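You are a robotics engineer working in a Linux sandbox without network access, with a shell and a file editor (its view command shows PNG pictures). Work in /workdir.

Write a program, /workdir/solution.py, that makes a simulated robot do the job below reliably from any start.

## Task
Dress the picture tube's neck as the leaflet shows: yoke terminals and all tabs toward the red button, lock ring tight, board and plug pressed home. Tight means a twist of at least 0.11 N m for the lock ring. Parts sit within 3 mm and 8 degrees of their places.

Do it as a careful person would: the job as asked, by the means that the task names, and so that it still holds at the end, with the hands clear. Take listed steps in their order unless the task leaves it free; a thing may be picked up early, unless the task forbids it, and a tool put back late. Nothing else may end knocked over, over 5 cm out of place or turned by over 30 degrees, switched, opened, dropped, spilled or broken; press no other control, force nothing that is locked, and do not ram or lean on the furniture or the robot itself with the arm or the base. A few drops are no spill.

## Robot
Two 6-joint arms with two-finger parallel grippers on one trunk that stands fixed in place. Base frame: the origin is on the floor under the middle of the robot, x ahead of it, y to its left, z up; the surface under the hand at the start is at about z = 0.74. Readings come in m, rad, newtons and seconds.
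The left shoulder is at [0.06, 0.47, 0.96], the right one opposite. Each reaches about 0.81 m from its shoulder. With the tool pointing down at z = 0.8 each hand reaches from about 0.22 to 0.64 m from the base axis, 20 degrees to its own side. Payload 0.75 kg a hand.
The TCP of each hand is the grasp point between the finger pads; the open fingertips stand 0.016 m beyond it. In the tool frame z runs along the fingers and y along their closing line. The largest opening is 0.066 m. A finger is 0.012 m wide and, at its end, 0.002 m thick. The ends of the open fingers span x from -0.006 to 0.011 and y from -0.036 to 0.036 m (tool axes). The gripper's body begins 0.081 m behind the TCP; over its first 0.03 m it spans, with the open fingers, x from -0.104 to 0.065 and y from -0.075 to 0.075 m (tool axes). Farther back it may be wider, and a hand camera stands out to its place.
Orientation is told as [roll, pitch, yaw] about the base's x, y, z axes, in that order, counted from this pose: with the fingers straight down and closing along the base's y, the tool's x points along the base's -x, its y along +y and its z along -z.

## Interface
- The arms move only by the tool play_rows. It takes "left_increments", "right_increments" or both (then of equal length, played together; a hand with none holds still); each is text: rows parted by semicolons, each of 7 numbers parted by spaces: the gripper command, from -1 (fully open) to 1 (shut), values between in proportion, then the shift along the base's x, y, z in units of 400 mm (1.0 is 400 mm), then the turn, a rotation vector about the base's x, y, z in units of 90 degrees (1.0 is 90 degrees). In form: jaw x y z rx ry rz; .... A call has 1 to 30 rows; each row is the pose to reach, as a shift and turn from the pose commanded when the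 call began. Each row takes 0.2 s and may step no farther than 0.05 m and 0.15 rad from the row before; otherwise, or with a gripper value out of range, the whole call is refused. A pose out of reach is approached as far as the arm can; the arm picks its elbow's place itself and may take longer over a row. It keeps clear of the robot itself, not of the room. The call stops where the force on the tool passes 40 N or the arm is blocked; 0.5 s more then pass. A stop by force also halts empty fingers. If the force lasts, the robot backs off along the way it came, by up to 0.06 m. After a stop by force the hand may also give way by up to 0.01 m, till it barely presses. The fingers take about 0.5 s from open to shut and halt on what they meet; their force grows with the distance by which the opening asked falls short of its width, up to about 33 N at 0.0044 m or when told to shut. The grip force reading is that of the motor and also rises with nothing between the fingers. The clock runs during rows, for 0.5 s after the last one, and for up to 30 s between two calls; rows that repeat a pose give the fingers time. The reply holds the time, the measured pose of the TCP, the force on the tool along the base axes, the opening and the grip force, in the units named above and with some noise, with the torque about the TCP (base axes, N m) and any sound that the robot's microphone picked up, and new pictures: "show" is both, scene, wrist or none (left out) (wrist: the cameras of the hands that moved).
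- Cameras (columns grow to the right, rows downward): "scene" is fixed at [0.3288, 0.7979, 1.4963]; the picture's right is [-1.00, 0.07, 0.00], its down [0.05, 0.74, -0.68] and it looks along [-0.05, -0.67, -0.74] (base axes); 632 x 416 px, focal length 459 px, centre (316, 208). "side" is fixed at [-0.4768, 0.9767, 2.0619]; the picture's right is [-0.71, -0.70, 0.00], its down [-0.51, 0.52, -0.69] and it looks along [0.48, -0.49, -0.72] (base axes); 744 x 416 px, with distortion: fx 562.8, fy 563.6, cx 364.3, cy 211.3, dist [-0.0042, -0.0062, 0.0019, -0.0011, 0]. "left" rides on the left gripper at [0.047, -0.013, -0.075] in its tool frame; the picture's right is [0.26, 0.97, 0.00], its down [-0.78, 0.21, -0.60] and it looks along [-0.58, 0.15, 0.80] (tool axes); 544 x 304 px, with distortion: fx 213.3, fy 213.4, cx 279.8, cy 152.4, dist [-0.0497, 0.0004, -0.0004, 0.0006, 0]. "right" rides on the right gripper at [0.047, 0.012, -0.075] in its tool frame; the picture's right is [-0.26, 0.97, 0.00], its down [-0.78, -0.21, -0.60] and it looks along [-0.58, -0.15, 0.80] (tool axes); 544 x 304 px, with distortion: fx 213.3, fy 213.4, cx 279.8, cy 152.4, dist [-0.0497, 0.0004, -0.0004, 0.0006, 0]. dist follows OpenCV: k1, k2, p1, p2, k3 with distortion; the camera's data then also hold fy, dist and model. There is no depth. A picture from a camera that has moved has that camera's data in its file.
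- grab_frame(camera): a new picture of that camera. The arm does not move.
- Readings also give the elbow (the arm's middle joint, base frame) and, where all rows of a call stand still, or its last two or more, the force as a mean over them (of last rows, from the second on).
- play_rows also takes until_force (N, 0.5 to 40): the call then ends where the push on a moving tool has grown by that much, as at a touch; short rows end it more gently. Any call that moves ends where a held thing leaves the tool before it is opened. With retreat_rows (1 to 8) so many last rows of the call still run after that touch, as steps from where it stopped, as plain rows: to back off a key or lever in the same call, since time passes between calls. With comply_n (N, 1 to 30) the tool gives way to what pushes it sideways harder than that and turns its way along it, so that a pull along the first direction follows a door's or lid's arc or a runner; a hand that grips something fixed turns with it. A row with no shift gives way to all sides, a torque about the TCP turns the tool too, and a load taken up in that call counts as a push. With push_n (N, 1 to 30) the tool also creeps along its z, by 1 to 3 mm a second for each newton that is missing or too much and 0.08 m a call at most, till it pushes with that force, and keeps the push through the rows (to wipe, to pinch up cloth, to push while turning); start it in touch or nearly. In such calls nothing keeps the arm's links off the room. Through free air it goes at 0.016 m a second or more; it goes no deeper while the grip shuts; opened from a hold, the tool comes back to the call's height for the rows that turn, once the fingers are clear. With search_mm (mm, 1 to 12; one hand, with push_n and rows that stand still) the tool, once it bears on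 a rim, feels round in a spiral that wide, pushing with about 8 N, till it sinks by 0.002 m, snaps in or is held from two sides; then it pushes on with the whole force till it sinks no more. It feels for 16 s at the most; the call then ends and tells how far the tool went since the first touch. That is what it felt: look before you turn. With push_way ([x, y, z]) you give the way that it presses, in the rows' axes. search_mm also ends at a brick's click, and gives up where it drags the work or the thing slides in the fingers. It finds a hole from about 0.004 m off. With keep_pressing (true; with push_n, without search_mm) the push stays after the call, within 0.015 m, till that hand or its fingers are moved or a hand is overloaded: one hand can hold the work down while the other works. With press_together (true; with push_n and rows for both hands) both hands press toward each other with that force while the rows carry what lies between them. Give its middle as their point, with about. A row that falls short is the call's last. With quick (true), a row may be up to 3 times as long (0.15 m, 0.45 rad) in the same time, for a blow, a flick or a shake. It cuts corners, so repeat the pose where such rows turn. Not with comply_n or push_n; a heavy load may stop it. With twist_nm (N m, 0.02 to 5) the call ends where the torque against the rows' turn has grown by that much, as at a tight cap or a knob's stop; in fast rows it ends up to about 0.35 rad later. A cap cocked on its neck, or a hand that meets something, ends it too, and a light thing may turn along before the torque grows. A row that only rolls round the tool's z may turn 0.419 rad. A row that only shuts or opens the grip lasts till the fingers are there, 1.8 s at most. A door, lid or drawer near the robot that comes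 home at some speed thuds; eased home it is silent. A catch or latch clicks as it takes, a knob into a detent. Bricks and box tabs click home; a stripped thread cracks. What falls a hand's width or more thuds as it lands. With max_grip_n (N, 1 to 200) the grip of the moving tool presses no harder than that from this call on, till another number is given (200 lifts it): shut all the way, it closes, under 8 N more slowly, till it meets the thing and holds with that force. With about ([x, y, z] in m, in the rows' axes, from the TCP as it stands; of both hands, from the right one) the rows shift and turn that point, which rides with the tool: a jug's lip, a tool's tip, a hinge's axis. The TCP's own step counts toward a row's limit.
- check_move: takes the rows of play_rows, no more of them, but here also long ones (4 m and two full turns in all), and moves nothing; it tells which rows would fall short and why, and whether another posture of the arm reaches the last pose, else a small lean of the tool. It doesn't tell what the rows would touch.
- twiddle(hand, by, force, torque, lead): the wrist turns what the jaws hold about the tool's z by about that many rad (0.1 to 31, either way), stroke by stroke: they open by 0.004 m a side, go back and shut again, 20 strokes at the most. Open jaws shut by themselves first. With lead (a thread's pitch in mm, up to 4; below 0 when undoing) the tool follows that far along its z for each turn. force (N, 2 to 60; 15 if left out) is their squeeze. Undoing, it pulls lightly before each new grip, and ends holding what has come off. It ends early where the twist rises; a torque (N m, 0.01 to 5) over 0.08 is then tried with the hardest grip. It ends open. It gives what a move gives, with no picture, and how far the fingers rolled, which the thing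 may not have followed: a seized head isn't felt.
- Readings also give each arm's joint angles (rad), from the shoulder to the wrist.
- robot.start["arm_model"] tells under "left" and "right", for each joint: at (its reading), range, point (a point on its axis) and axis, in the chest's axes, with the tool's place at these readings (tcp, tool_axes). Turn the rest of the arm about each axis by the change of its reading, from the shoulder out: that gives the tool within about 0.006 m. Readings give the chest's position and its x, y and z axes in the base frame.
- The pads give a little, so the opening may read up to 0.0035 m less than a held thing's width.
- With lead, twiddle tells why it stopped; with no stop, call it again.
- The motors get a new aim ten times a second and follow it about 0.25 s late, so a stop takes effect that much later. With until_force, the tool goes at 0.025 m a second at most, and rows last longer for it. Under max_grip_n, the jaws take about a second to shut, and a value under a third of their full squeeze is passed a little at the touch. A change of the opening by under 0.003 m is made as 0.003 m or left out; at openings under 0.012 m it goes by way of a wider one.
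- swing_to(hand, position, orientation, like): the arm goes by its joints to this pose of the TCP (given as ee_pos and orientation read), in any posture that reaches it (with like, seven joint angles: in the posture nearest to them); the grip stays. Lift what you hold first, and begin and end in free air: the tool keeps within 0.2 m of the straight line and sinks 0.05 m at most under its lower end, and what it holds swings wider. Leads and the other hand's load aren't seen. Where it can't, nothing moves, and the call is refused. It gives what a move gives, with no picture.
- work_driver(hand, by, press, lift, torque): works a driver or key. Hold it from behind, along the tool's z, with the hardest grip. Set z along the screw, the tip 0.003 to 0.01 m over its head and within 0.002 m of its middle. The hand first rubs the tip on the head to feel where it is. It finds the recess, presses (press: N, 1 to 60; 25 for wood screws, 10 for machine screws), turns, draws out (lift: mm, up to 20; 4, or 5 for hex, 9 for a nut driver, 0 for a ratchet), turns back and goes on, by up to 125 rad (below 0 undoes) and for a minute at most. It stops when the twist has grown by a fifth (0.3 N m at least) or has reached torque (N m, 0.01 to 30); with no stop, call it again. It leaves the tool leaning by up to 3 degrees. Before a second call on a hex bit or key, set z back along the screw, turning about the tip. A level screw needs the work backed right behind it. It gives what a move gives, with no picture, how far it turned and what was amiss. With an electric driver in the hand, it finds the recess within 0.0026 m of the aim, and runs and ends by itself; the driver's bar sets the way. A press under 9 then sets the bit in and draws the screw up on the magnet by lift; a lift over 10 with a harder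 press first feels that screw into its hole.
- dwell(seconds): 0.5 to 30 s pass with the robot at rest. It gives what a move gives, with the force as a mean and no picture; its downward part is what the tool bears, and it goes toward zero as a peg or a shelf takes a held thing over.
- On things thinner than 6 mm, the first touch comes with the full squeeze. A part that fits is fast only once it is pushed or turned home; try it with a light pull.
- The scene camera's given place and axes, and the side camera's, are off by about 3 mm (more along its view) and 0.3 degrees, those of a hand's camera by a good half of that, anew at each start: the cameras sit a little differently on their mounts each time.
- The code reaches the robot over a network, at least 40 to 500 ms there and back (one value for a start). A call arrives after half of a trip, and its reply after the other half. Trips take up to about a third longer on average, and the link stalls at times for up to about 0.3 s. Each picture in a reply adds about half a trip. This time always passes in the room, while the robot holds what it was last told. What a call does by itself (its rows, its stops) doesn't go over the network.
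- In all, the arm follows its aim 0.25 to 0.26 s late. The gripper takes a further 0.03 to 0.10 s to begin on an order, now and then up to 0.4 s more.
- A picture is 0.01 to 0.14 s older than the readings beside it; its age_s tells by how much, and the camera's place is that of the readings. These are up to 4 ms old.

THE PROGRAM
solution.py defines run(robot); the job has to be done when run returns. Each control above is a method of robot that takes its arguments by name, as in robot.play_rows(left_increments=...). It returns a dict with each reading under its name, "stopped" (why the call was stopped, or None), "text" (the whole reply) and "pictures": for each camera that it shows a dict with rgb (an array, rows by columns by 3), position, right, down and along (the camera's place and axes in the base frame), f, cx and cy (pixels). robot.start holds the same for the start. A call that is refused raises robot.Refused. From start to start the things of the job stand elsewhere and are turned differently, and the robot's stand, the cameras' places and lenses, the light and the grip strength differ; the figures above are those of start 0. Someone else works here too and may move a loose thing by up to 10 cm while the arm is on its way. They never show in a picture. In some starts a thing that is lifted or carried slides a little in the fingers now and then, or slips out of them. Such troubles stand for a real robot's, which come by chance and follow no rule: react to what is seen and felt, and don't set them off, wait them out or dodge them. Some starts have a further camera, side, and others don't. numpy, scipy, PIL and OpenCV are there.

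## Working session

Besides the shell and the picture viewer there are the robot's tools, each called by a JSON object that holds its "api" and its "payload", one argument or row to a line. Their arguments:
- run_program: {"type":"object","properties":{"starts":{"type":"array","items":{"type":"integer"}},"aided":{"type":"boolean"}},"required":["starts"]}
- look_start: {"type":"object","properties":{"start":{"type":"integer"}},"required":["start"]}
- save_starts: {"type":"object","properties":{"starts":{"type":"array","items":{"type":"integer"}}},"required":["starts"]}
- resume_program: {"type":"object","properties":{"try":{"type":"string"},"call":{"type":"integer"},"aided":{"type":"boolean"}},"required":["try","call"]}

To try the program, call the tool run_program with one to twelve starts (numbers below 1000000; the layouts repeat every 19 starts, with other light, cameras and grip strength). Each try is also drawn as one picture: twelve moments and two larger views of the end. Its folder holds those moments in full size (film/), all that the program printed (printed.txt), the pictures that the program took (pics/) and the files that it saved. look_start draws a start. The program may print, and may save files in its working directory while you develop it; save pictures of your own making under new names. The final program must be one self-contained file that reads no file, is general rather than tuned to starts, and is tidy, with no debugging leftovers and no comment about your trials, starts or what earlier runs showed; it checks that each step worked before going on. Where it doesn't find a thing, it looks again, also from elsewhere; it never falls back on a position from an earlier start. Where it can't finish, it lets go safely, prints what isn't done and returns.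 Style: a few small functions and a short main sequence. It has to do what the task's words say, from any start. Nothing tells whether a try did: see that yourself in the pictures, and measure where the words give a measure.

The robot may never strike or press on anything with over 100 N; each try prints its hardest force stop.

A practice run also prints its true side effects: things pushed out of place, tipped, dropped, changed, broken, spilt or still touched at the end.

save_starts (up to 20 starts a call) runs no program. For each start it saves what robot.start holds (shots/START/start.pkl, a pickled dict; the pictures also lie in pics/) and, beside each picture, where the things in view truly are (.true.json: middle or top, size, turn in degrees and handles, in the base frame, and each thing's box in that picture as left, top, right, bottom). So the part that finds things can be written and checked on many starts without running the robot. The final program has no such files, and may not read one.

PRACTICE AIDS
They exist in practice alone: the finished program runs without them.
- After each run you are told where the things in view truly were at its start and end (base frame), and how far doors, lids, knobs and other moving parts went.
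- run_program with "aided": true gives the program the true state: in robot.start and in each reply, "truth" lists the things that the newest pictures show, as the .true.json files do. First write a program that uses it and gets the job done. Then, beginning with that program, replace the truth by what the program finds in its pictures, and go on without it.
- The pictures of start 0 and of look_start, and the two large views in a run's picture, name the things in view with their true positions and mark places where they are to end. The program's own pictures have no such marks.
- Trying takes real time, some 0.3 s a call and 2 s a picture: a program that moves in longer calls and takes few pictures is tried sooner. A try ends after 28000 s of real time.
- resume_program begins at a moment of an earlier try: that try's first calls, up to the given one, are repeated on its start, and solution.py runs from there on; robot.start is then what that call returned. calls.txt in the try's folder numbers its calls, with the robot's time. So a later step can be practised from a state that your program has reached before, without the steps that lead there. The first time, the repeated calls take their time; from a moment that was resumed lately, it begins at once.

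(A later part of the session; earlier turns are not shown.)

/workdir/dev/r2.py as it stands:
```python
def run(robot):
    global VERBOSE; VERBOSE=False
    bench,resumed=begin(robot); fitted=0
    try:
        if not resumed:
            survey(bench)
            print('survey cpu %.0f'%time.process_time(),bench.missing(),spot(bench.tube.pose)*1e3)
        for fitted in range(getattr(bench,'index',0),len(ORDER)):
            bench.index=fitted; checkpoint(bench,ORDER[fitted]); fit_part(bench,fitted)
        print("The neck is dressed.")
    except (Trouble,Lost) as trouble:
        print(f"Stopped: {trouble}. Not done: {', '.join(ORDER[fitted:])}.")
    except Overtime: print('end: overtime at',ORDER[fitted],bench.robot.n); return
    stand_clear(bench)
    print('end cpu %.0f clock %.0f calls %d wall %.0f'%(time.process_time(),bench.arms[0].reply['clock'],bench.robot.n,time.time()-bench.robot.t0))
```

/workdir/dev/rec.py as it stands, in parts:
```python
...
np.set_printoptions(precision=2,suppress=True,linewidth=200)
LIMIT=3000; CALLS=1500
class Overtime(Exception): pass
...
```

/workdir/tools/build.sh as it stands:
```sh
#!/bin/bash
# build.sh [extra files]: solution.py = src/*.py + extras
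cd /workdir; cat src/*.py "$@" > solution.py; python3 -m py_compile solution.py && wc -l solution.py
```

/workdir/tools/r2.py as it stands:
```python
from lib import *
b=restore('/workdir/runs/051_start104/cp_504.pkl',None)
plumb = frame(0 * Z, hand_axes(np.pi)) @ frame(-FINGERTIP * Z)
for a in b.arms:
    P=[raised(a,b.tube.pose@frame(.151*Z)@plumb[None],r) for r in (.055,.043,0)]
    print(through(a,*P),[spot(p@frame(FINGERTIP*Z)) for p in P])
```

{"api": "run_program", "payload": {
  "starts": [159,157,162,166,164,154,161,158],
  "aided": true
}}

```text
start 159: the program ran to its end; ended at 479 s after 201 calls; force stops 0; side effects: none; picture: runs/058_start159/film.png
truly, at the start (base frame, m): rubber cushion middle [0.285, 0.31, 0.759], turned -90.0 degrees; deflection yoke middle [0.446, 0.496, 0.791], turned 65.0 degrees; magnet ring middle [0.365, -0.16, 0.758], turned -90.0 degrees; magnet ring middle [0.29, 0.39, 0.758], turned 90.0 degrees; spacer ring middle [0.37, 0.465, 0.757], turned -90.0 degrees; magnet ring middle [0.28, -0.085, 0.758], turned -90.0 degrees; magnet ring middle [0.28, 0.465, 0.758], turned -90.0 degrees; spacer ring middle [0.285, -0.01, 0.757], turned -90.0 degrees; magnet ring middle [0.29, -0.16, 0.758], turned 90.0 degrees; magnet ring middle [0.365, -0.085, 0.758], turned -90.0 degrees; lock ring middle [0.347, -0.008, 0.754], turned -111.0 degrees; neck board middle [0.427, 0.007, 0.76], turned -47.0 degrees; spark gap plug middle [0.51, -0.155, 0.754], turned 178.0 degrees; picture tube middle [0.375, 0.15, 0.841], turned -90.0 degrees; tube job board middle [0.44, 0.15, 0.752], turned -90.0 degrees; tube leaflet middle [0.601, 0.15, 0.881], turned -90.0 degrees
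truly, at the end (base frame, m): rubber cushion middle [0.285, 0.31, 0.759], turned -90.0 degrees; deflection yoke middle [0.446, 0.496, 0.791], turned 65.0 degrees; magnet ring middle [0.365, -0.16, 0.758], turned -90.0 degrees; magnet ring middle [0.29, 0.39, 0.758], turned 90.0 degrees; spacer ring middle [0.37, 0.465, 0.757], turned -90.0 degrees; magnet ring middle [0.28, -0.085, 0.758], turned -90.0 degrees; magnet ring middle [0.28, 0.465, 0.758], turned -90.0 degrees; spacer ring middle [0.285, -0.01, 0.757], turned -90.0 degrees; magnet ring middle [0.29, -0.16, 0.758], turned 90.0 degrees; magnet ring middle [0.365, -0.085, 0.758], turned -90.0 degrees; lock ring middle [0.347, -0.008, 0.754], turned -111.0 degrees; neck board middle [0.375, 0.15, 0.935], turned -89.0 degrees; spark gap plug middle [0.375, 0.15, 0.952], turned 91.0 degrees; pocket torch middle [0.285, -0.535, 0.787], turned -86.0 degrees; valve carton middle [0.215, -0.535, 0.778], turned -86.0 degrees; screen cloth middle [0.493, -0.636, 0.76], its own corners [[0.377, -0.591, 0.741], [0.424, -0.71, 0.741], [0.558, -0.653, 0.741], [0.505, -0.535, 0.741]], 20% lying open
The neck has [('board', True), ('plug', True)]

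start 157: the program ran to its end; ended at 345 s after 157 calls; force stops 0; side effects: none; picture: runs/058_start157/film.png
truly, at the start (base frame, m): rubber cushion middle [0.285, 0.16, 0.759], turned -90.0 degrees; deflection yoke middle [0.377, 0.228, 0.791], turned -142.0 degrees; magnet ring middle [0.365, -0.31, 0.758], turned -90.0 degrees; magnet ring middle [0.29, 0.24, 0.758], turned 90.0 degrees; spacer ring middle [0.37, 0.315, 0.757], turned -90.0 degrees; magnet ring middle [0.28, -0.235, 0.758], turned -90.0 degrees; magnet ring middle [0.28, 0.315, 0.758], turned -90.0 degrees; spacer ring middle [0.285, -0.16, 0.757], turned -90.0 degrees; magnet ring middle [0.29, -0.31, 0.758], turned 90.0 degrees; magnet ring middle [0.365, -0.235, 0.758], turned -90.0 degrees; lock ring middle [0.257, -0.042, 0.754], turned -116.0 degrees; neck board middle [0.434, -0.176, 0.76], turned 104.0 degrees; spark gap plug middle [0.341, -0.388, 0.746], turned -11.0 degrees; picture tube middle [0.375, 0.0, 0.841], turned -90.0 degrees; tube job board middle [0.44, 0.0, 0.752], turned -90.0 degrees; tube leaflet middle [0.601, 0.0, 0.881], turned -90.0 degrees
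truly, at the end (base frame, m): rubber cushion middle [0.285, 0.16, 0.759], turned -90.0 degrees; deflection yoke middle [0.378, 0.228, 0.791], turned -142.0 degrees; magnet ring middle [0.365, -0.31, 0.758], turned -90.0 degrees; magnet ring middle [0.29, 0.24, 0.758], turned 90.0 degrees; spacer ring middle [0.37, 0.315, 0.757], turned -90.0 degrees; magnet ring middle [0.28, -0.235, 0.758], turned -90.0 degrees; magnet ring middle [0.28, 0.315, 0.758], turned -90.0 degrees; spacer ring middle [0.285, -0.16, 0.757], turned -90.0 degrees; magnet ring middle [0.29, -0.31, 0.758], turned 90.0 degrees; magnet ring middle [0.365, -0.235, 0.758], turned -90.0 degrees; lock ring middle [0.257, -0.042, 0.754], turned -116.0 degrees; neck board middle [0.375, 0.0, 0.935], turned -90.0 degrees; spark gap plug middle [0.375, 0.001, 0.952], turned -90.0 degrees; pocket torch middle [0.285, -0.685, 0.787], turned -86.0 degrees; valve carton middle [0.215, -0.685, 0.778], turned -86.0 degrees
The neck has [('board', True), ('plug', True)]

start 162: the program ran to its end; ended at 349 s after 156 calls; force stops 0; side effects: none; picture: runs/058_start162/film.png
truly, at the start (base frame, m): rubber cushion middle [0.285, 0.16, 0.759], turned -90.0 degrees; deflection yoke middle [0.375, 0.221, 0.791], turned 67.0 degrees; magnet ring middle [0.365, -0.31, 0.758], turned -90.0 degrees; magnet ring middle [0.29, 0.24, 0.758], turned 90.0 degrees; spacer ring middle [0.37, 0.315, 0.757], turned -90.0 degrees; magnet ring middle [0.28, -0.235, 0.758], turned -90.0 degrees; magnet ring middle [0.28, 0.315, 0.758], turned -90.0 degrees; spacer ring middle [0.285, -0.16, 0.757], turned -90.0 degrees; magnet ring middle [0.29, -0.31, 0.758], turned 90.0 degrees; magnet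 ring middle [0.365, -0.235, 0.758], turned -90.0 degrees; lock ring middle [0.261, -0.033, 0.754], turned 171.0 degrees; neck board middle [0.455, -0.18, 0.76], turned -90.0 degrees; spark gap plug middle [0.247, -0.367, 0.752], turned 42.0 degrees; picture tube middle [0.375, 0.0, 0.841], turned -90.0 degrees; tube job board middle [0.44, 0.0, 0.752], turned -90.0 degrees; tube leaflet middle [0.601, 0.0, 0.881], turned -90.0 degrees
truly, at the end (base frame, m): rubber cushion middle [0.285, 0.16, 0.759], turned -90.0 degrees; deflection yoke middle [0.375, 0.221, 0.791], turned 67.0 degrees; magnet ring middle [0.365, -0.31, 0.758], turned -90.0 degrees; magnet ring middle [0.29, 0.24, 0.758], turned 90.0 degrees; spacer ring middle [0.37, 0.315, 0.757], turned -90.0 degrees; magnet ring middle [0.28, -0.235, 0.758], turned -90.0 degrees; magnet ring middle [0.28, 0.315, 0.758], turned -90.0 degrees; spacer ring middle [0.285, -0.16, 0.757], turned -90.0 degrees; magnet ring middle [0.29, -0.31, 0.758], turned 90.0 degrees; magnet ring middle [0.365, -0.235, 0.758], turned -90.0 degrees; lock ring middle [0.261, -0.033, 0.754], turned 171.0 degrees; neck board middle [0.375, 0.0, 0.935], turned -90.0 degrees; spark gap plug middle [0.375, 0.0, 0.952], turned 90.0 degrees; pocket torch middle [0.285, -0.685, 0.787], turned -86.0 degrees; valve carton middle [0.215, -0.685, 0.778], turned -86.0 degrees
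The neck has [('board', True), ('plug', True)]

start 166: the program ran to its end; ended at 464 s after 217 calls; force stops 0; side effects: none; picture: runs/058_start166/film.png
truly, at the start (base frame, m): rubber cushion middle [0.335, 0.31, 0.759], turned -90.0 degrees; deflection yoke middle [0.433, 0.378, 0.791], turned 81.0 degrees; magnet ring middle [0.415, -0.16, 0.758], turned -90.0 degrees; magnet ring middle [0.34, 0.39, 0.758], turned 90.0 degrees; spacer ring middle [0.42, 0.465, 0.757], turned -90.0 degrees; magnet ring middle [0.33, -0.085, 0.758], turned -90.0 degrees; magnet ring middle [0.33, 0.465, 0.758], turned -90.0 degrees; spacer ring middle [0.335, -0.01, 0.757], turned -90.0 degrees; magnet ring middle [0.34, -0.16, 0.758], turned 90.0 degrees; magnet ring middle [0.415, -0.085, 0.758], turned -90.0 degrees; lock ring middle [0.561, -0.096, 0.754], turned 6.0 degrees; neck board middle [0.464, 0.003, 0.76], turned -169.0 degrees; spark gap plug middle [0.378, -0.221, 0.75], turned -138.0 degrees; picture tube middle [0.425, 0.15, 0.841], turned -90.0 degrees; tube job board middle [0.49, 0.15, 0.752], turned -90.0 degrees; tube leaflet middle [0.651, 0.15, 0.881], turned -90.0 degrees
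truly, at the end (base frame, m): rubber cushion middle [0.335, 0.31, 0.759], turned -90.0 degrees; deflection yoke middle [0.433, 0.377, 0.791], turned 81.0 degrees; magnet ring middle [0.415, -0.16, 0.758], turned -90.0 degrees; magnet ring middle [0.341, 0.39, 0.758], turned 90.0 degrees; spacer ring middle [0.42, 0.465, 0.757], turned -90.0 degrees; magnet ring middle [0.33, -0.085, 0.758], turned -90.0 degrees; magnet ring middle [0.33, 0.465, 0.758], turned -90.0 degrees; spacer ring middle [0.335, -0.01, 0.757], turned -90.0 degrees; magnet ring middle [0.34, -0.16, 0.758], turned 90.0 degrees; magnet ring middle [0.415, -0.085, 0.758], turned -90.0 degrees; lock ring middle [0.561, -0.096, 0.754], turned 6.0 degrees; neck board middle [0.425, 0.15, 0.935], turned -90.0 degrees; spark gap plug middle [0.425, 0.149, 0.952], turned 90.0 degrees; pocket torch middle [0.335, -0.535, 0.787], turned -86.0 degrees; valve carton middle [0.265, -0.535, 0.778], turned -86.0 degrees
The neck has [('board', True), ('plug', True)]

start 164: the program ran to its end; ended at 387 s after 174 calls; force stops 0; side effects: none; picture: runs/058_start164/film.png
truly, at the start (base frame, m): rubber cushion middle [0.285, 0.06, 0.759], turned -90.0 degrees; deflection yoke middle [0.424, 0.104, 0.791], turned -83.0 degrees; magnet ring middle [0.365, -0.41, 0.758], turned -90.0 degrees; magnet ring middle [0.29, 0.14, 0.758], turned 90.0 degrees; spacer ring middle [0.37, 0.215, 0.757], turned -90.0 degrees; magnet ring middle [0.28, -0.335, 0.758], turned -90.0 degrees; magnet ring middle [0.28, 0.215, 0.758], turned -90.0 degrees; spacer ring middle [0.285, -0.26, 0.757], turned -90.0 degrees; magnet ring middle [0.29, -0.41, 0.758], turned 90.0 degrees; magnet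 ring middle [0.365, -0.335, 0.758], turned -90.0 degrees; lock ring middle [0.346, -0.238, 0.754], turned 103.0 degrees; neck board middle [0.432, -0.3, 0.76], turned 95.0 degrees; spark gap plug middle [0.25, -0.363, 0.754], turned -85.0 degrees; picture tube middle [0.375, -0.1, 0.841], turned -90.0 degrees; tube leaflet middle [0.601, -0.1, 0.881], turned -90.0 degrees; tube job board middle [0.44, -0.1, 0.752], turned -90.0 degrees
truly, at the end (base frame, m): rubber cushion middle [0.285, 0.06, 0.759], turned -90.0 degrees; deflection yoke middle [0.424, 0.104, 0.791], turned -83.0 degrees; magnet ring middle [0.365, -0.41, 0.758], turned -90.0 degrees; magnet ring middle [0.29, 0.14, 0.758], turned 90.0 degrees; spacer ring middle [0.37, 0.215, 0.757], turned -90.0 degrees; magnet ring middle [0.28, -0.335, 0.758], turned -91.0 degrees; magnet ring middle [0.28, 0.215, 0.758], turned -90.0 degrees; spacer ring middle [0.285, -0.26, 0.757], turned -90.0 degrees; magnet ring middle [0.29, -0.41, 0.758], turned 90.0 degrees; magnet ring middle [0.365, -0.335, 0.758], turned -90.0 degrees; lock ring middle [0.346, -0.238, 0.754], turned 103.0 degrees; neck board middle [0.375, -0.1, 0.935], turned -90.0 degrees; spark gap plug middle [0.375, -0.1, 0.951], turned 90.0 degrees; pocket torch middle [0.285, -0.785, 0.787], turned -86.0 degrees; valve carton middle [0.215, -0.785, 0.778], turned -86.0 degrees
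The neck has [('board', True), ('plug', True)]

start 154: the program ran to its end; ended at 568 s after 246 calls; force stops 0; side effects: none; picture: runs/058_start154/film.png
truly, at the start (base frame, m): rubber cushion middle [0.285, 0.26, 0.759], turned -90.0 degrees; deflection yoke middle [0.466, 0.405, 0.791], turned -177.0 degrees; magnet ring middle [0.365, -0.21, 0.758], turned -90.0 degrees; magnet ring middle [0.29, 0.34, 0.758], turned 90.0 degrees; spacer ring middle [0.37, 0.415, 0.757], turned -90.0 degrees; magnet ring middle [0.28, -0.135, 0.758], turned -90.0 degrees; magnet ring middle [0.28, 0.415, 0.758], turned -90.0 degrees; spacer ring middle [0.285, -0.06, 0.757], turned -90.0 degrees; magnet ring middle [0.29, -0.21, 0.758], turned 90.0 degrees; magnet ring middle [0.365, -0.135, 0.758], turned -90.0 degrees; lock ring middle [0.419, -0.043, 0.754], turned -99.0 degrees; neck board middle [0.431, -0.109, 0.76], turned -86.0 degrees; spark gap plug middle [0.293, -0.273, 0.746], turned 99.0 degrees; picture tube middle [0.375, 0.1, 0.841], turned -90.0 degrees; tube job board middle [0.44, 0.1, 0.752], turned -90.0 degrees; tube leaflet middle [0.601, 0.1, 0.881], turned -90.0 degrees
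truly, at the end (base frame, m): rubber cushion middle [0.285, 0.26, 0.759], turned -90.0 degrees; deflection yoke middle [0.466, 0.405, 0.791], turned -177.0 degrees; magnet ring middle [0.365, -0.21, 0.758], turned -90.0 degrees; magnet ring middle [0.29, 0.34, 0.758], turned 90.0 degrees; spacer ring middle [0.37, 0.415, 0.757], turned -90.0 degrees; magnet ring middle [0.28, -0.135, 0.758], turned -90.0 degrees; magnet ring middle [0.28, 0.415, 0.758], turned -90.0 degrees; spacer ring middle [0.285, -0.06, 0.757], turned -90.0 degrees; magnet ring middle [0.29, -0.21, 0.758], turned 90.0 degrees; magnet ring middle [0.365, -0.135, 0.758], turned -90.0 degrees; lock ring middle [0.419, -0.043, 0.754], turned -99.0 degrees; neck board middle [0.375, 0.1, 0.935], turned -89.0 degrees; spark gap plug middle [0.375, 0.1, 0.952], turned 91.0 degrees; pocket torch middle [0.285, -0.585, 0.787], turned -86.0 degrees; valve carton middle [0.215, -0.585, 0.778], turned -86.0 degrees; screen cloth middle [0.493, -0.686, 0.76], its own corners [[0.377, -0.641, 0.741], [0.424, -0.76, 0.741], [0.558, -0.703, 0.741], [0.504, -0.585, 0.741]], 20% lying open
The neck has [('board', True), ('plug', True)]

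start 161: the program ran to its end; ended at 363 s after 170 calls; force stops 0; side effects: none; picture: runs/058_start161/film.png
truly, at the start (base frame, m): rubber cushion middle [0.285, 0.16, 0.759], turned -90.0 degrees; deflection yoke middle [0.369, 0.166, 0.791], turned 81.0 degrees; magnet ring middle [0.365, -0.31, 0.758], turned -90.0 degrees; magnet ring middle [0.29, 0.24, 0.758], turned 90.0 degrees; spacer ring middle [0.37, 0.315, 0.757], turned -90.0 degrees; magnet ring middle [0.28, -0.235, 0.758], turned -90.0 degrees; magnet ring middle [0.28, 0.315, 0.758], turned -90.0 degrees; spacer ring middle [0.285, -0.16, 0.757], turned -90.0 degrees; magnet ring middle [0.29, -0.31, 0.758], turned 90.0 degrees; magnet ring middle [0.365, -0.235, 0.758], turned -90.0 degrees; lock ring middle [0.257, -0.051, 0.754], turned -167.0 degrees; neck board middle [0.454, -0.212, 0.76], turned 73.0 degrees; spark gap plug middle [0.331, -0.366, 0.751], turned 0.0 degrees; picture tube middle [0.375, 0.0, 0.841], turned -90.0 degrees; tube job board middle [0.44, 0.0, 0.752], turned -90.0 degrees; tube leaflet middle [0.601, 0.0, 0.881], turned -90.0 degrees
truly, at the end (base frame, m): rubber cushion middle [0.285, 0.16, 0.759], turned -90.0 degrees; deflection yoke middle [0.369, 0.166, 0.791], turned 81.0 degrees; magnet ring middle [0.365, -0.31, 0.758], turned -90.0 degrees; magnet ring middle [0.29, 0.24, 0.758], turned 90.0 degrees; spacer ring middle [0.37, 0.315, 0.757], turned -90.0 degrees; magnet ring middle [0.28, -0.235, 0.758], turned -90.0 degrees; magnet ring middle [0.28, 0.315, 0.758], turned -90.0 degrees; spacer ring middle [0.285, -0.16, 0.757], turned -90.0 degrees; magnet ring middle [0.29, -0.31, 0.758], turned 90.0 degrees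; magnet ring middle [0.365, -0.235, 0.758], turned -90.0 degrees; lock ring middle [0.257, -0.051, 0.754], turned -167.0 degrees; neck board middle [0.375, 0.0, 0.935], turned -91.0 degrees; spark gap plug middle [0.375, 0.0, 0.951], turned 89.0 degrees; pocket torch middle [0.285, -0.685, 0.787], turned -86.0 degrees; valve carton middle [0.215, -0.685, 0.778], turned -86.0 degrees
The neck has [('board', True), ('plug', True)]

start 158: the program ran to its end; ended at 418 s after 201 calls; force stops 0; side effects: none; picture: runs/058_start158/film.png
truly, at the start (base frame, m): rubber cushion middle [0.285, 0.16, 0.759], turned -90.0 degrees; deflection yoke middle [0.446, 0.374, 0.789], turned 120.0 degrees; magnet ring middle [0.365, -0.31, 0.758], turned -90.0 degrees; magnet ring middle [0.29, 0.24, 0.758], turned 90.0 degrees; spacer ring middle [0.37, 0.315, 0.757], turned -90.0 degrees; magnet ring middle [0.28, -0.235, 0.758], turned -90.0 degrees; magnet ring middle [0.28, 0.315, 0.758], turned -90.0 degrees; spacer ring middle [0.285, -0.16, 0.757], turned -90.0 degrees; magnet ring middle [0.29, -0.31, 0.758], turned 90.0 degrees; magnet ring middle [0.365, -0.235, 0.758], turned -90.0 degrees; lock ring middle [0.253, -0.019, 0.754], turned -53.0 degrees; neck board middle [0.458, -0.21, 0.76], turned 41.0 degrees; spark gap plug middle [0.423, -0.344, 0.754], turned -179.0 degrees; picture tube middle [0.375, 0.0, 0.841], turned -90.0 degrees; tube job board middle [0.44, 0.0, 0.752], turned -90.0 degrees; tube leaflet middle [0.601, 0.0, 0.881], turned -90.0 degrees
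truly, at the end (base frame, m): rubber cushion middle [0.285, 0.16, 0.759], turned -90.0 degrees; deflection yoke middle [0.446, 0.374, 0.789], turned 120.0 degrees; magnet ring middle [0.365, -0.31, 0.758], turned -90.0 degrees; magnet ring middle [0.29, 0.24, 0.758], turned 90.0 degrees; spacer ring middle [0.37, 0.315, 0.757], turned -90.0 degrees; magnet ring middle [0.28, -0.235, 0.758], turned -90.0 degrees; magnet ring middle [0.28, 0.315, 0.758], turned -90.0 degrees; spacer ring middle [0.285, -0.16, 0.757], turned -90.0 degrees; magnet ring middle [0.29, -0.31, 0.758], turned 90.0 degrees; magnet ring middle [0.365, -0.235, 0.758], turned -90.0 degrees; lock ring middle [0.253, -0.019, 0.754], turned -53.0 degrees; neck board middle [0.375, 0.0, 0.935], turned -91.0 degrees; spark gap plug middle [0.375, 0.0, 0.951], turned 89.0 degrees; pocket torch middle [0.285, -0.685, 0.787], turned -86.0 degrees; valve carton middle [0.215, -0.685, 0.778], turned -86.0 degrees
The neck has [('board', True), ('plug', True)]
```

```bash
cd /workdir; for d in runs/058_*; do echo == $d; awk '/checkpoint .* plug/{f=1} f' $d/log.txt | grep -E "touch|work|entered|Setback|REFUSED|^plug" | sed 's/  */ /g; s/False//' | cut -c1-100; done
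```

```text
== runs/058_start154
plug right cost 2.11 lean 68  [ 0.59 0.51 2. 0.21 0.98 -2.87] cpu 137 348.4
plug left cost 0.36 lean 53  [ 1.21 0.98 1.11 -0.72 0.83 1.76] cpu 163 466.7
REFUSED swing_to it found no way there; nothing moved
 touch (-1, 0, 25, 0, 2)
 work 4 [1.1, 3.3, 4.9] [ 0.31 0.11 -1.6 ]  (-1, 0, 23, -1, 2)
 work 8 [-1.4, 4.2, 7.8] [ 0.3 -0.77 -3.39]  (-1, -1, 22, -1, 2)
 work 12 [1.6, 0.7, 6.3] [ 0.34 -0.3 -9.02] True (-1, -1, 16, -1, 2)
 entered [ 1.88 -0.03 -9.65 0.45 -0.51 -0.21] share 0.0 tipped 0.0 [0.2, -0.4, 0.0]
== runs/058_start157
plug right cost 0.35 lean 60  [ 0.55 0.53 2.06 -0.47 1. 2.67] cpu 117 249.3
REFUSED swing_to it found no way there; nothing moved
 touch (0, 0, 24, 0, 1)
 work 4 [-1.4, 2.7, 7.6] [ 0.37 0.41 -0.7 ]  (0, 1, 23, -1, 1)
 work 8 [-0.4, 2.8, 9.7] [ 0.18 0.59 -1. ]  (0, 1, 23, -1, 1)
 work 12 [-2.5, 1.5, 11.8] [ 0.24 0.5 -1.57]  (0, 1, 22, 0, 1)
 work 16 [-1.2, 2.9, 12.7] [ 0.53 -0.28 -3.75]  (0, 1, 20, -1, 2)
 work 20 [-0.2, 3.4, 14.2] [ 0.53 -0.55 -7.74] True (0, 1, 16, 0, 2)
 entered [-0.8 0.78 -7.23 -0.94 -0.94 -0.13] share 0.77 tipped 0.2 [-1.0, -4.7, -1.7]
== runs/058_start158
plug right cost 0.35 lean 60 True [ 0.6 0.65 1.77 -0.52 1.04 -0.64] cpu 140 338.1
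REFUSED swing_to it found no way there; nothing moved
 touch (0, 1, 25, 1, 1)
 work 4 [-1.4, 3.8, 6.4] [ 0.75 -0.53 -2.86]  (0, 1, 22, 0, 0)
 work 8 [-2.0, 1.5, 9.9] [ 0.21 -0.35 -2.74]  (0, 1, 22, 1, 0)
 work 12 [-1.6, 0.6, 10.1] [ 0.34 -1.14 -5.65]  (0, 0, 20, 1, 1)
 work 16 [-1.1, 1.3, 11.6] [ 0.73 -0.97 -8.74] True (0, 1, 16, 1, 1)
 entered [ 0.12 -0.09 -8.07 -0.84 -0.96 -0.14] share 0.96 tipped 0.1 [-0.8, -5.3, -1.6]
== runs/058_start159
plug right cost 0.93 lean 90 True [ 0.61 0.93 1.08 0.03 1.11 -0.89] cpu 124 202.1
plug left cost 0.35 lean 60  [ 1.11 0.9 1.22 -0.57 0.87 1.51] cpu 153 399.9
 touch (0, -1, 25, -1, 0)
 work 4 [-0.5, 3.7, 5.3] [ 0.31 0.59 -1.92]  (0, -1, 23, -2, 1)
 work 8 [-3.3, 4.7, 7.6] [-0.1 0.69 -3.72]  (0, 0, 21, -2, 1)
 work 12 [-0.6, 3.2, 7.0] [-0.23 0.87 -8.36] True (0, 0, 17, -2, 2)
 entered [ 0.22 0.31 -8.96 1.54 -0.23 -0.74] share 0.92 tipped 0.0 [-2.9, 1.0, 0.2]
== runs/058_start161
plug right cost 0.46 lean 83  [-0.12 0.48 2.38 1.13 0.79 -2.77] cpu 118 264.8
REFUSED swing_to it found no way there; nothing moved
 touch (0, -1, 25, 1, 1)
 work 4 [-0.3, 6.1, 4.4] [-0.28 1.45 -2.89]  (0, 1, 23, 1, 0)
 work 8 [0.8, 6.3, 7.2] [-0.47 0.58 -3.19]  (0, 0, 22, 1, 1)
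 work 12 [0.9, 6.6, 8.3] [-0.4 0.94 -4.72]  (0, 0, 20, 1, 1)
 work 16 [1.3, 7.3, 9.2] [-0.69 0.94 -9.23] True (0, 0, 16, 1, 1)
 entered [ 0.27 -0.11 -8.04 1.12 0.87 0.42] share 1.0 tipped 0.1 [0.4, 2.3, -0.9]
== runs/058_start162
plug right cost 3.13 lean 68 True [-0.14 0.47 2.46 0.87 0.85 -0.14] cpu 140 261.7
 touch (-2, 1, 24, -1, 1)
 work 4 [-1.3, 5.0, 7.4] [ 0.6 0.15 -1.19]  (0, 1, 22, -1, 2)
 work 8 [-1.6, 3.5, 9.3] [ 0.66 -0.15 -1.46]  (0, 1, 22, -1, 2)
 work 12 [-2.2, 3.1, 12.0] [ 0.76 -0.47 -3.35]  (0, 0, 20, -1, 2)
 work 16 [-0.5, 4.1, 12.8] [ 0.6 0.1 -7.38] True (0, 1, 16, -1, 2)
 entered [ 1.38 0.49 -8.22 -0.31 -1.09 -0.2 ] share 0.75 tipped 0.9 [-1.2, -5.3, -0.5]
== runs/058_start164
plug right cost 0.92 lean 98 True [ 0.44 0.21 2.51 0.12 0.58 -2.88] cpu 118 277.5
REFUSED swing_to it found no way there; nothing moved
REFUSED swing_to it found no way there; nothing moved
 touch (0, 0, 26, 0, 2)
 work 4 [0.8, 4.9, 3.2] [-0.16 -0.14 -3.52]  (0, 0, 22, 0, 0)
 work 8 [0.7, 1.7, 5.7] [ 0.44 -0.52 -4.55]  (0, 0, 22, 0, 0)
 work 12 [0.5, 2.0, 8.9] [ 0.47 -1.14 -5.49]  (0, 0, 20, 0, 0)
 work 16 [0.2, 3.4, 8.6] [ 0.5 -1.53 -10.22] True (0, 0, 16, 0, 0)
 entered [ 0.04 -0.12 -8.93 -0.9 -0.68 -0.14] share 0.0 tipped 0.0 [-1.9, 0.4, -1.2]
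== runs/058_start166
plug right cost 0.39 lean 53  [ 0.87 0.47 2.14 -1. 0.45 2.67] cpu 119 190.5
plug left cost 0.24 lean 53  [ 1.15 0.96 1.16 -0.78 0.92 1.55] cpu 150 379.4
REFUSED swing_to it found no way there; nothing moved
 touch (0, -1, 24, 0, 1)
 work 4 [-0.4, 3.5, 5.5] [ 0.25 2.09 -1.52]  (0, 0, 23, -1, 1)
 work 8 [-1.0, 1.7, 6.0] [-0.11 0.82 -3.43]  (0, -1, 20, -1, 2)
 work 12 [0.6, 1.9, 7.2] [-0.18 1.21 -8.34] True (0, -1, 16, -1, 2)
 entered [-0.96 0.04 -7.75 -1.08 0.1 -1.33] share 0.95 tipped 0.3 [1.1, 0.5, -1.3]
```

```bash
cd /workdir; sed -i 's/^LIMIT=3000/LIMIT=4800/' dev/rec.py; cp -r src old/src_059; tools/build.sh dev/rec.py dev/r2.py
```

```text
2255 solution.py
```

{"api": "run_program", "payload": {
  "starts": [185,176,177,181,183,173,180,172,186],
  "aided": true
}}

```text
start 185: the program ran to its end; ended at 1706 s after 811 calls; force stops 0; side effects: none; picture: runs/059_start185/film.png
truly, at the start (base frame, m): rubber cushion middle [0.335, 0.31, 0.759], turned -90.0 degrees; deflection yoke middle [0.432, 0.378, 0.791], turned 81.0 degrees; magnet ring middle [0.415, -0.16, 0.758], turned -90.0 degrees; magnet ring middle [0.34, 0.39, 0.758], turned 90.0 degrees; spacer ring middle [0.42, 0.465, 0.757], turned -90.0 degrees; magnet ring middle [0.33, -0.085, 0.758], turned -90.0 degrees; magnet ring middle [0.33, 0.465, 0.758], turned -90.0 degrees; spacer ring middle [0.335, -0.01, 0.757], turned -90.0 degrees; magnet ring middle [0.34, -0.16, 0.758], turned 90.0 degrees; magnet ring middle [0.415, -0.085, 0.758], turned -90.0 degrees; lock ring middle [0.561, -0.096, 0.754], turned 6.0 degrees; neck board middle [0.464, 0.003, 0.76], turned -169.0 degrees; spark gap plug middle [0.378, -0.221, 0.75],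 turned -138.0 degrees; picture tube middle [0.425, 0.15, 0.841], turned -90.0 degrees; tube job board middle [0.49, 0.15, 0.752], turned -90.0 degrees; tube leaflet middle [0.651, 0.15, 0.881], turned -90.0 degrees
truly, at the end (base frame, m): rubber cushion middle [0.425, 0.151, 0.821], turned 139.0 degrees; deflection yoke middle [0.422, 0.15, 0.867], turned -87.0 degrees; magnet ring middle [0.419, 0.151, 0.868], turned -93.0 degrees; magnet ring middle [0.419, 0.15, 0.864], turned -94.0 degrees; spacer ring middle [0.423, 0.15, 0.871], turned 90.0 degrees; magnet ring middle [0.418, 0.15, 0.879], turned -87.0 degrees; magnet ring middle [0.419, 0.15, 0.875], turned -90.0 degrees; spacer ring middle [0.424, 0.15, 0.882], turned 92.0 degrees; magnet ring middle [0.419, 0.15, 0.89], turned -87.0 degrees; magnet ring middle [0.419, 0.15, 0.886], turned -87.0 degrees; lock ring middle [0.424, 0.15, 0.898], turned -30.0 degrees; neck board middle [0.425, 0.15, 0.935], turned -90.0 degrees; spark gap plug middle [0.425, 0.15, 0.952], turned 90.0 degrees; pocket torch middle [0.335, -0.535, 0.787], turned -86.0 degrees; valve carton middle [0.265, -0.535, 0.778], turned -86.0 degrees
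The neck is dressed.
end cpu 287 clock 1706 calls 811 wall 1781

start 176: the program ran to its end; ended at 1394 s after 696 calls; force stops 0; side effects: none; picture: runs/059_start176/film.png
truly, at the start (base frame, m): rubber cushion middle [0.285, 0.16, 0.759], turned -90.0 degrees; deflection yoke middle [0.377, 0.228, 0.791], turned -142.0 degrees; magnet ring middle [0.365, -0.31, 0.758], turned -90.0 degrees; magnet ring middle [0.29, 0.24, 0.758], turned 90.0 degrees; spacer ring middle [0.37, 0.315, 0.757], turned -90.0 degrees; magnet ring middle [0.28, -0.235, 0.758], turned -90.0 degrees; magnet ring middle [0.28, 0.315, 0.758], turned -90.0 degrees; spacer ring middle [0.285, -0.16, 0.757], turned -90.0 degrees; magnet ring middle [0.29, -0.31, 0.758], turned 90.0 degrees; magnet ring middle [0.365, -0.235, 0.758], turned -90.0 degrees; lock ring middle [0.257, -0.042, 0.754], turned -116.0 degrees; neck board middle [0.434, -0.176, 0.76], turned 104.0 degrees; spark gap plug middle [0.341, -0.388, 0.746], turned -11.0 degrees; picture tube middle [0.375, 0.0, 0.841], turned -90.0 degrees; tube job board middle [0.44, 0.0, 0.752], turned -90.0 degrees; tube leaflet middle [0.601, 0.0, 0.881], turned -90.0 degrees
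truly, at the end (base frame, m): rubber cushion middle [0.374, -0.001, 0.821], turned -35.0 degrees; deflection yoke middle [0.372, 0.0, 0.867], turned -90.0 degrees; magnet ring middle [0.37, 0.0, 0.864], turned -90.0 degrees; magnet ring middle [0.37, 0.0, 0.868], turned -90.0 degrees; spacer ring middle [0.375, 0.0, 0.882], turned -163.0 degrees; magnet ring middle [0.37, 0.0, 0.875], turned -91.0 degrees; magnet ring middle [0.37, 0.001, 0.879], turned -92.0 degrees; spacer ring middle [0.375, 0.0, 0.871], turned 90.0 degrees; magnet ring middle [0.37, 0.0, 0.89], turned -93.0 degrees; magnet ring middle [0.37, 0.0, 0.886], turned -93.0 degrees; lock ring middle [0.375, 0.0, 0.898], turned 79.0 degrees; neck board middle [0.375, 0.0, 0.935], turned -90.0 degrees; spark gap plug middle [0.375, 0.0, 0.952], turned -90.0 degrees; pocket torch middle [0.285, -0.685, 0.787], turned -86.0 degrees; valve carton middle [0.215, -0.685, 0.778], turned -86.0 degrees
The neck is dressed.
end cpu 192 clock 1214 calls 696 wall 1458

start 177: the program ran to its end; ended at 1850 s after 905 calls; force stops 0; side effects: none; picture: runs/059_start177/film.png
truly, at the start (base frame, m): rubber cushion middle [0.285, 0.16, 0.759], turned -90.0 degrees; deflection yoke middle [0.446, 0.374, 0.789], turned 120.0 degrees; magnet ring middle [0.365, -0.31, 0.758], turned -90.0 degrees; magnet ring middle [0.29, 0.24, 0.758], turned 90.0 degrees; spacer ring middle [0.37, 0.315, 0.757], turned -90.0 degrees; magnet ring middle [0.28, -0.235, 0.758], turned -90.0 degrees; magnet ring middle [0.28, 0.315, 0.758], turned -90.0 degrees; spacer ring middle [0.285, -0.16, 0.757], turned -90.0 degrees; magnet ring middle [0.29, -0.31, 0.758], turned 90.0 degrees; magnet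 ring middle [0.365, -0.235, 0.758], turned -90.0 degrees; lock ring middle [0.253, -0.019, 0.754], turned -53.0 degrees; neck board middle [0.458, -0.21, 0.76], turned 41.0 degrees; spark gap plug middle [0.423, -0.344, 0.754], turned -179.0 degrees; picture tube middle [0.375, 0.0, 0.841], turned -90.0 degrees; tube job board middle [0.44, 0.0, 0.752], turned -90.0 degrees; tube leaflet middle [0.601, 0.0, 0.881], turned -90.0 degrees
truly, at the end (base frame, m): rubber cushion middle [0.375, -0.001, 0.821], turned 91.0 degrees; deflection yoke middle [0.372, -0.001, 0.867], turned -88.0 degrees; magnet ring middle [0.369, -0.001, 0.864], turned -88.0 degrees; magnet ring middle [0.37, -0.001, 0.868], turned -89.0 degrees; spacer ring middle [0.375, 0.0, 0.882], turned 135.0 degrees; magnet ring middle [0.37, 0.0, 0.875], turned -89.0 degrees; magnet ring middle [0.37, -0.001, 0.879], turned -89.0 degrees; spacer ring middle [0.375, 0.0, 0.871], turned 91.0 degrees; magnet ring middle [0.37, 0.0, 0.886], turned -90.0 degrees; magnet ring middle [0.37, 0.0, 0.89], turned -90.0 degrees; lock ring middle [0.375, -0.001, 0.898], turned 135.0 degrees; neck board middle [0.375, 0.0, 0.935], turned -91.0 degrees; spark gap plug middle [0.375, 0.0, 0.951], turned 89.0 degrees; pocket torch middle [0.285, -0.685, 0.787], turned -86.0 degrees; valve carton middle [0.215, -0.685, 0.778], turned -86.0 degrees
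Setback: the blue ring cannot be set down as it is held.
The neck is dressed.
end cpu 308 clock 991 calls 905 wall 1852

start 181: the program ran to its end; ended at 1731 s after 807 calls; force stops 0; side effects: none; picture: runs/059_start181/film.png
truly, at the start (base frame, m): rubber cushion middle [0.285, 0.16, 0.759], turned -90.0 degrees; deflection yoke middle [0.375, 0.221, 0.791], turned 67.0 degrees; magnet ring middle [0.365, -0.31, 0.758], turned -90.0 degrees; magnet ring middle [0.29, 0.24, 0.758], turned 90.0 degrees; spacer ring middle [0.37, 0.315, 0.757], turned -90.0 degrees; magnet ring middle [0.28, -0.235, 0.758], turned -90.0 degrees; magnet ring middle [0.28, 0.315, 0.758], turned -90.0 degrees; spacer ring middle [0.285, -0.16, 0.757], turned -90.0 degrees; magnet ring middle [0.29, -0.31, 0.758], turned 90.0 degrees; magnet ring middle [0.365, -0.235, 0.758], turned -90.0 degrees; lock ring middle [0.261, -0.033, 0.754], turned 171.0 degrees; neck board middle [0.455, -0.18, 0.76], turned -90.0 degrees; spark gap plug middle [0.247, -0.367, 0.752], turned 42.0 degrees; picture tube middle [0.375, 0.0, 0.841], turned -90.0 degrees; tube job board middle [0.44, 0.0, 0.752], turned -90.0 degrees; tube leaflet middle [0.601, 0.0, 0.881], turned -90.0 degrees
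truly, at the end (base frame, m): rubber cushion middle [0.376, 0.0, 0.821], turned 28.0 degrees; deflection yoke middle [0.373, -0.001, 0.867], turned -89.0 degrees; magnet ring middle [0.37, -0.001, 0.864], turned -89.0 degrees; magnet ring middle [0.37, 0.0, 0.868], turned -90.0 degrees; spacer ring middle [0.375, -0.001, 0.882], turned 179.0 degrees; magnet ring middle [0.37, 0.0, 0.879], turned -91.0 degrees; magnet ring middle [0.37, 0.0, 0.875], turned -91.0 degrees; magnet ring middle [0.369, -0.001, 0.886], turned -92.0 degrees; magnet ring middle [0.369, -0.001, 0.89], turned -92.0 degrees; lock ring middle [0.375, -0.001, 0.898], turned 22.0 degrees; neck board middle [0.375, 0.0, 0.935], turned -90.0 degrees; spark gap plug middle [0.247, -0.368, 0.751], turned 42.0 degrees; pocket torch middle [0.285, -0.685, 0.787], turned -86.0 degrees; valve carton middle [0.215, -0.685, 0.778], turned -86.0 degrees
Setback: no way is found to bring the plug to the neck.
Setback: no way is found to bring the plug to the neck.
Setback: no way is found to bring the plug to the neck.
Setback: no way is found to bring the plug to the neck.
Setback: no way is found to bring the plug to the neck.
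Setback: no way is found to bring the plug to the neck.
Setback: no way is found to bring the plug to the neck.
Setback: no way is found to bring the plug to the neck.
Setback: no way is found to bring the plug to the neck.
Setback: no way is found to bring the plug to the neck.
Stopped: the plug could not be fitted. Not done: plug.
end cpu 522 clock 657 calls 807 wall 1871

start 183: the program ran to its end; ended at 1363 s after 655 calls; force stops 0; side effects: none; picture: runs/059_start183/film.png
truly, at the start (base frame, m): rubber cushion middle [0.285, 0.06, 0.759], turned -90.0 degrees; deflection yoke middle [0.424, 0.104, 0.791], turned -83.0 degrees; magnet ring middle [0.365, -0.41, 0.758], turned -90.0 degrees; magnet ring middle [0.29, 0.14, 0.758], turned 90.0 degrees; spacer ring middle [0.37, 0.215, 0.757], turned -90.0 degrees; magnet ring middle [0.28, -0.335, 0.758], turned -90.0 degrees; magnet ring middle [0.28, 0.215, 0.758], turned -90.0 degrees; spacer ring middle [0.285, -0.26, 0.757], turned -90.0 degrees; magnet ring middle [0.29, -0.41, 0.758], turned 90.0 degrees; magnet ring middle [0.365, -0.335, 0.758], turned -90.0 degrees; lock ring middle [0.346, -0.238, 0.754], turned 103.0 degrees; neck board middle [0.432, -0.3, 0.76], turned 95.0 degrees; spark gap plug middle [0.25, -0.363, 0.754], turned -85.0 degrees; picture tube middle [0.375, -0.1, 0.841], turned -90.0 degrees; tube job board middle [0.44, -0.1, 0.752], turned -90.0 degrees; tube leaflet middle [0.601, -0.1, 0.881], turned -90.0 degrees
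truly, at the end (base frame, m): rubber cushion middle [0.376, -0.099, 0.821], turned -46.0 degrees; deflection yoke middle [0.372, -0.1, 0.867], turned -91.0 degrees; magnet ring middle [0.37, -0.1, 0.864], turned -91.0 degrees; magnet ring middle [0.37, -0.1, 0.868], turned -91.0 degrees; spacer ring middle [0.375, -0.101, 0.882], turned 27.0 degrees; magnet ring middle [0.369, -0.099, 0.875], turned -92.0 degrees; magnet ring middle [0.369, -0.099, 0.879], turned -92.0 degrees; spacer ring middle [0.375, -0.099, 0.871], turned 89.0 degrees; magnet ring middle [0.369, -0.099, 0.886], turned -93.0 degrees; magnet ring middle [0.369, -0.099, 0.89], turned -92.0 degrees; lock ring middle [0.375, -0.1, 0.898], turned -94.0 degrees; neck board middle [0.375, -0.1, 0.935], turned -90.0 degrees; spark gap plug middle [0.375, -0.1, 0.951], turned 90.0 degrees; pocket torch middle [0.285, -0.785, 0.787], turned -86.0 degrees; valve carton middle [0.215, -0.785, 0.778], turned -86.0 degrees
The neck is dressed.
end cpu 274 clock 767 calls 655 wall 1554

start 173: the program ran to its end; ended at 1592 s after 877 calls; force stops 0; side effects: none; picture: runs/059_start173/film.png
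truly, at the start (base frame, m): rubber cushion middle [0.285, 0.26, 0.759], turned -90.0 degrees; deflection yoke middle [0.466, 0.405, 0.791], turned -177.0 degrees; magnet ring middle [0.365, -0.21, 0.758], turned -90.0 degrees; magnet ring middle [0.29, 0.34, 0.758], turned 90.0 degrees; spacer ring middle [0.37, 0.415, 0.757], turned -90.0 degrees; magnet ring middle [0.28, -0.135, 0.758], turned -90.0 degrees; magnet ring middle [0.28, 0.415, 0.758], turned -90.0 degrees; spacer ring middle [0.285, -0.06, 0.757], turned -90.0 degrees; magnet ring middle [0.29, -0.21, 0.758], turned 90.0 degrees; magnet ring middle [0.365, -0.135, 0.758], turned -90.0 degrees; lock ring middle [0.419, -0.043, 0.754], turned -99.0 degrees; neck board middle [0.431, -0.109, 0.76], turned -86.0 degrees; spark gap plug middle [0.293, -0.273, 0.746], turned 99.0 degrees; picture tube middle [0.375, 0.1, 0.841], turned -90.0 degrees; tube job board middle [0.44, 0.1, 0.752], turned -90.0 degrees; tube leaflet middle [0.601, 0.1, 0.881], turned -90.0 degrees
truly, at the end (base frame, m): rubber cushion middle [0.374, 0.1, 0.821], turned -46.0 degrees; deflection yoke middle [0.372, 0.1, 0.867], turned -89.0 degrees; magnet ring middle [0.369, 0.1, 0.868], turned -91.0 degrees; magnet ring middle [0.368, 0.1, 0.864], turned -89.0 degrees; magnet ring middle [0.369, 0.099, 0.879], turned -88.0 degrees; magnet ring middle [0.369, 0.099, 0.875], turned -90.0 degrees; spacer ring middle [0.375, 0.099, 0.871], turned 91.0 degrees; magnet ring middle [0.369, 0.101, 0.89], turned -90.0 degrees; magnet ring middle [0.369, 0.101, 0.886], turned -89.0 degrees; lock ring middle [0.375, 0.1, 0.898], turned 70.0 degrees; neck board middle [0.375, 0.1, 0.935], turned -89.0 degrees; spark gap plug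 middle [0.375, 0.099, 0.952], turned 91.0 degrees; pocket torch middle [0.285, -0.585, 0.787], turned -86.0 degrees; valve carton middle [0.215, -0.585, 0.778], turned -86.0 degrees; screen cloth middle [0.493, -0.686, 0.76], its own corners [[0.377, -0.641, 0.741], [0.424, -0.76, 0.741], [0.558, -0.703, 0.741], [0.504, -0.585, 0.741]], 20% lying open
The neck is dressed.
end cpu 264 clock 1592 calls 877 wall 1760

start 180: the program ran to its end; ended at 1299 s after 718 calls; force stops 0; side effects: none; picture: runs/059_start180/film.png
truly, at the start (base frame, m): rubber cushion middle [0.285, 0.16, 0.759], turned -90.0 degrees; deflection yoke middle [0.369, 0.166, 0.791], turned 81.0 degrees; magnet ring middle [0.365, -0.31, 0.758], turned -90.0 degrees; magnet ring middle [0.29, 0.24, 0.758], turned 90.0 degrees; spacer ring middle [0.37, 0.315, 0.757], turned -90.0 degrees; magnet ring middle [0.28, -0.235, 0.758], turned -90.0 degrees; magnet ring middle [0.28, 0.315, 0.758], turned -90.0 degrees; spacer ring middle [0.285, -0.16, 0.757], turned -90.0 degrees; magnet ring middle [0.29, -0.31, 0.758], turned 90.0 degrees; magnet ring middle [0.365, -0.235, 0.758], turned -90.0 degrees; lock ring middle [0.257, -0.051, 0.754], turned -167.0 degrees; neck board middle [0.454, -0.212, 0.76], turned 73.0 degrees; spark gap plug middle [0.331, -0.366, 0.751], turned 0.0 degrees; picture tube middle [0.375, 0.0, 0.841], turned -90.0 degrees; tube job board middle [0.44, 0.0, 0.752], turned -90.0 degrees; tube leaflet middle [0.601, 0.0, 0.881], turned -90.0 degrees
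truly, at the end (base frame, m): rubber cushion middle [0.375, 0.001, 0.821], turned -152.0 degrees; deflection yoke middle [0.372, -0.001, 0.867], turned -89.0 degrees; magnet ring middle [0.37, 0.0, 0.864], turned -89.0 degrees; magnet ring middle [0.37, -0.001, 0.868], turned -89.0 degrees; spacer ring middle [0.376, -0.001, 0.871], turned -179.0 degrees; magnet ring middle [0.37, -0.001, 0.875], turned -89.0 degrees; magnet ring middle [0.37, 0.0, 0.879], turned -90.0 degrees; spacer ring middle [0.374, -0.001, 0.882], turned 108.0 degrees; magnet ring middle [0.369, -0.001, 0.89], turned -90.0 degrees; magnet ring middle [0.37, 0.0, 0.886], turned -90.0 degrees; lock ring middle [0.375, -0.001, 0.898], turned 36.0 degrees; neck board middle [0.375, 0.0, 0.935], turned -91.0 degrees; spark gap plug middle [0.375, 0.0, 0.951], turned 89.0 degrees; pocket torch middle [0.285, -0.685, 0.787], turned -86.0 degrees; valve carton middle [0.215, -0.685, 0.778], turned -86.0 degrees
The neck is dressed.
end cpu 192 clock 561 calls 718 wall 1389

start 172: the program ran to its end; ended at 1669 s after 772 calls; force stops 0; side effects: none; picture: runs/059_start172/film.png
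truly, at the start (base frame, m): rubber cushion middle [0.335, 0.26, 0.759], turned -90.0 degrees; deflection yoke middle [0.478, 0.297, 0.791], turned -19.0 degrees; magnet ring middle [0.415, -0.21, 0.758], turned -90.0 degrees; magnet ring middle [0.34, 0.34, 0.758], turned 90.0 degrees; spacer ring middle [0.42, 0.415, 0.757], turned -90.0 degrees; magnet ring middle [0.33, -0.135, 0.758], turned -90.0 degrees; magnet ring middle [0.33, 0.415, 0.758], turned -90.0 degrees; spacer ring middle [0.335, -0.06, 0.757], turned -90.0 degrees; magnet ring middle [0.34, -0.21, 0.758], turned 90.0 degrees; magnet ring middle [0.415, -0.135, 0.758], turned -90.0 degrees; lock ring middle [0.42, -0.06, 0.754], turned -90.0 degrees; neck board middle [0.492, -0.087, 0.76], turned -45.0 degrees; spark gap plug middle [0.456, -0.162, 0.754], turned 141.0 degrees; picture tube middle [0.425, 0.1, 0.841], turned -90.0 degrees; tube job board middle [0.49, 0.1, 0.752], turned -90.0 degrees; tube leaflet middle [0.651, 0.1, 0.881], turned -90.0 degrees
truly, at the end (base frame, m): rubber cushion middle [0.425, 0.099, 0.821], turned -69.0 degrees; deflection yoke middle [0.422, 0.1, 0.867], turned -88.0 degrees; magnet ring middle [0.419, 0.1, 0.868], turned -88.0 degrees; magnet ring middle [0.419, 0.1, 0.864], turned -88.0 degrees; magnet ring middle [0.418, 0.1, 0.879], turned -89.0 degrees; magnet ring middle [0.418, 0.1, 0.875], turned -88.0 degrees; spacer ring middle [0.423, 0.1, 0.882], turned -179.0 degrees; magnet ring middle [0.418, 0.1, 0.886], turned -89.0 degrees; magnet ring middle [0.419, 0.1, 0.89], turned -89.0 degrees; lock ring middle [0.424, 0.1, 0.898], turned 158.0 degrees; neck board middle [0.425, 0.1, 0.935], turned -90.0 degrees; spark gap plug middle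 [0.425, 0.1, 0.952], turned 90.0 degrees; pocket torch middle [0.335, -0.585, 0.787], turned -86.0 degrees; valve carton middle [0.265, -0.585, 0.778], turned -86.0 degrees
The neck is dressed.
end cpu 250 clock 1539 calls 772 wall 1719

start 186: the program ran to its end; ended at 1699 s after 851 calls; force stops 0; side effects: none; picture: runs/059_start186/film.png
truly, at the start (base frame, m): rubber cushion middle [0.335, 0.26, 0.759], turned -90.0 degrees; deflection yoke middle [0.494, 0.428, 0.791], turned 145.0 degrees; magnet ring middle [0.415, -0.21, 0.758], turned -90.0 degrees; magnet ring middle [0.34, 0.34, 0.758], turned 90.0 degrees; spacer ring middle [0.42, 0.415, 0.757], turned -90.0 degrees; magnet ring middle [0.33, -0.135, 0.758], turned -90.0 degrees; magnet ring middle [0.33, 0.415, 0.758], turned -90.0 degrees; spacer ring middle [0.335, -0.06, 0.757], turned -90.0 degrees; magnet ring middle [0.34, -0.21, 0.758], turned 90.0 degrees; magnet ring middle [0.415, -0.135, 0.758], turned -90.0 degrees; lock ring middle [0.42, -0.06, 0.754], turned -90.0 degrees; neck board middle [0.505, -0.08, 0.76], turned -90.0 degrees; spark gap plug middle [0.498, -0.247, 0.754], turned -120.0 degrees; picture tube middle [0.425, 0.1, 0.841], turned -90.0 degrees; tube job board middle [0.49, 0.1, 0.752], turned -90.0 degrees; tube leaflet middle [0.651, 0.1, 0.881], turned -90.0 degrees
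truly, at the end (base frame, m): rubber cushion middle [0.425, 0.101, 0.821], turned 90.0 degrees; deflection yoke middle [0.421, 0.101, 0.867], turned -89.0 degrees; magnet ring middle [0.419, 0.101, 0.868], turned -89.0 degrees; magnet ring middle [0.419, 0.101, 0.864], turned -89.0 degrees; spacer ring middle [0.423, 0.102, 0.871], turned 91.0 degrees; magnet ring middle [0.419, 0.1, 0.879], turned -88.0 degrees; magnet ring middle [0.419, 0.1, 0.875], turned -88.0 degrees; spacer ring middle [0.424, 0.101, 0.882], turned 108.0 degrees; magnet ring middle [0.419, 0.1, 0.886], turned -90.0 degrees; magnet ring middle [0.419, 0.1, 0.89], turned -90.0 degrees; lock ring middle [0.424, 0.101, 0.898], turned -172.0 degrees; neck board middle [0.424, 0.1, 0.935], turned -89.0 degrees; spark gap plug middle [0.424, 0.101, 0.951], turned 91.0 degrees; pocket torch middle [0.335, -0.585, 0.787], turned -86.0 degrees; valve carton middle [0.265, -0.585, 0.778], turned -86.0 degrees
Setback: the board does not go on.
The neck is dressed.
end cpu 236 clock 1592 calls 851 wall 1762
```

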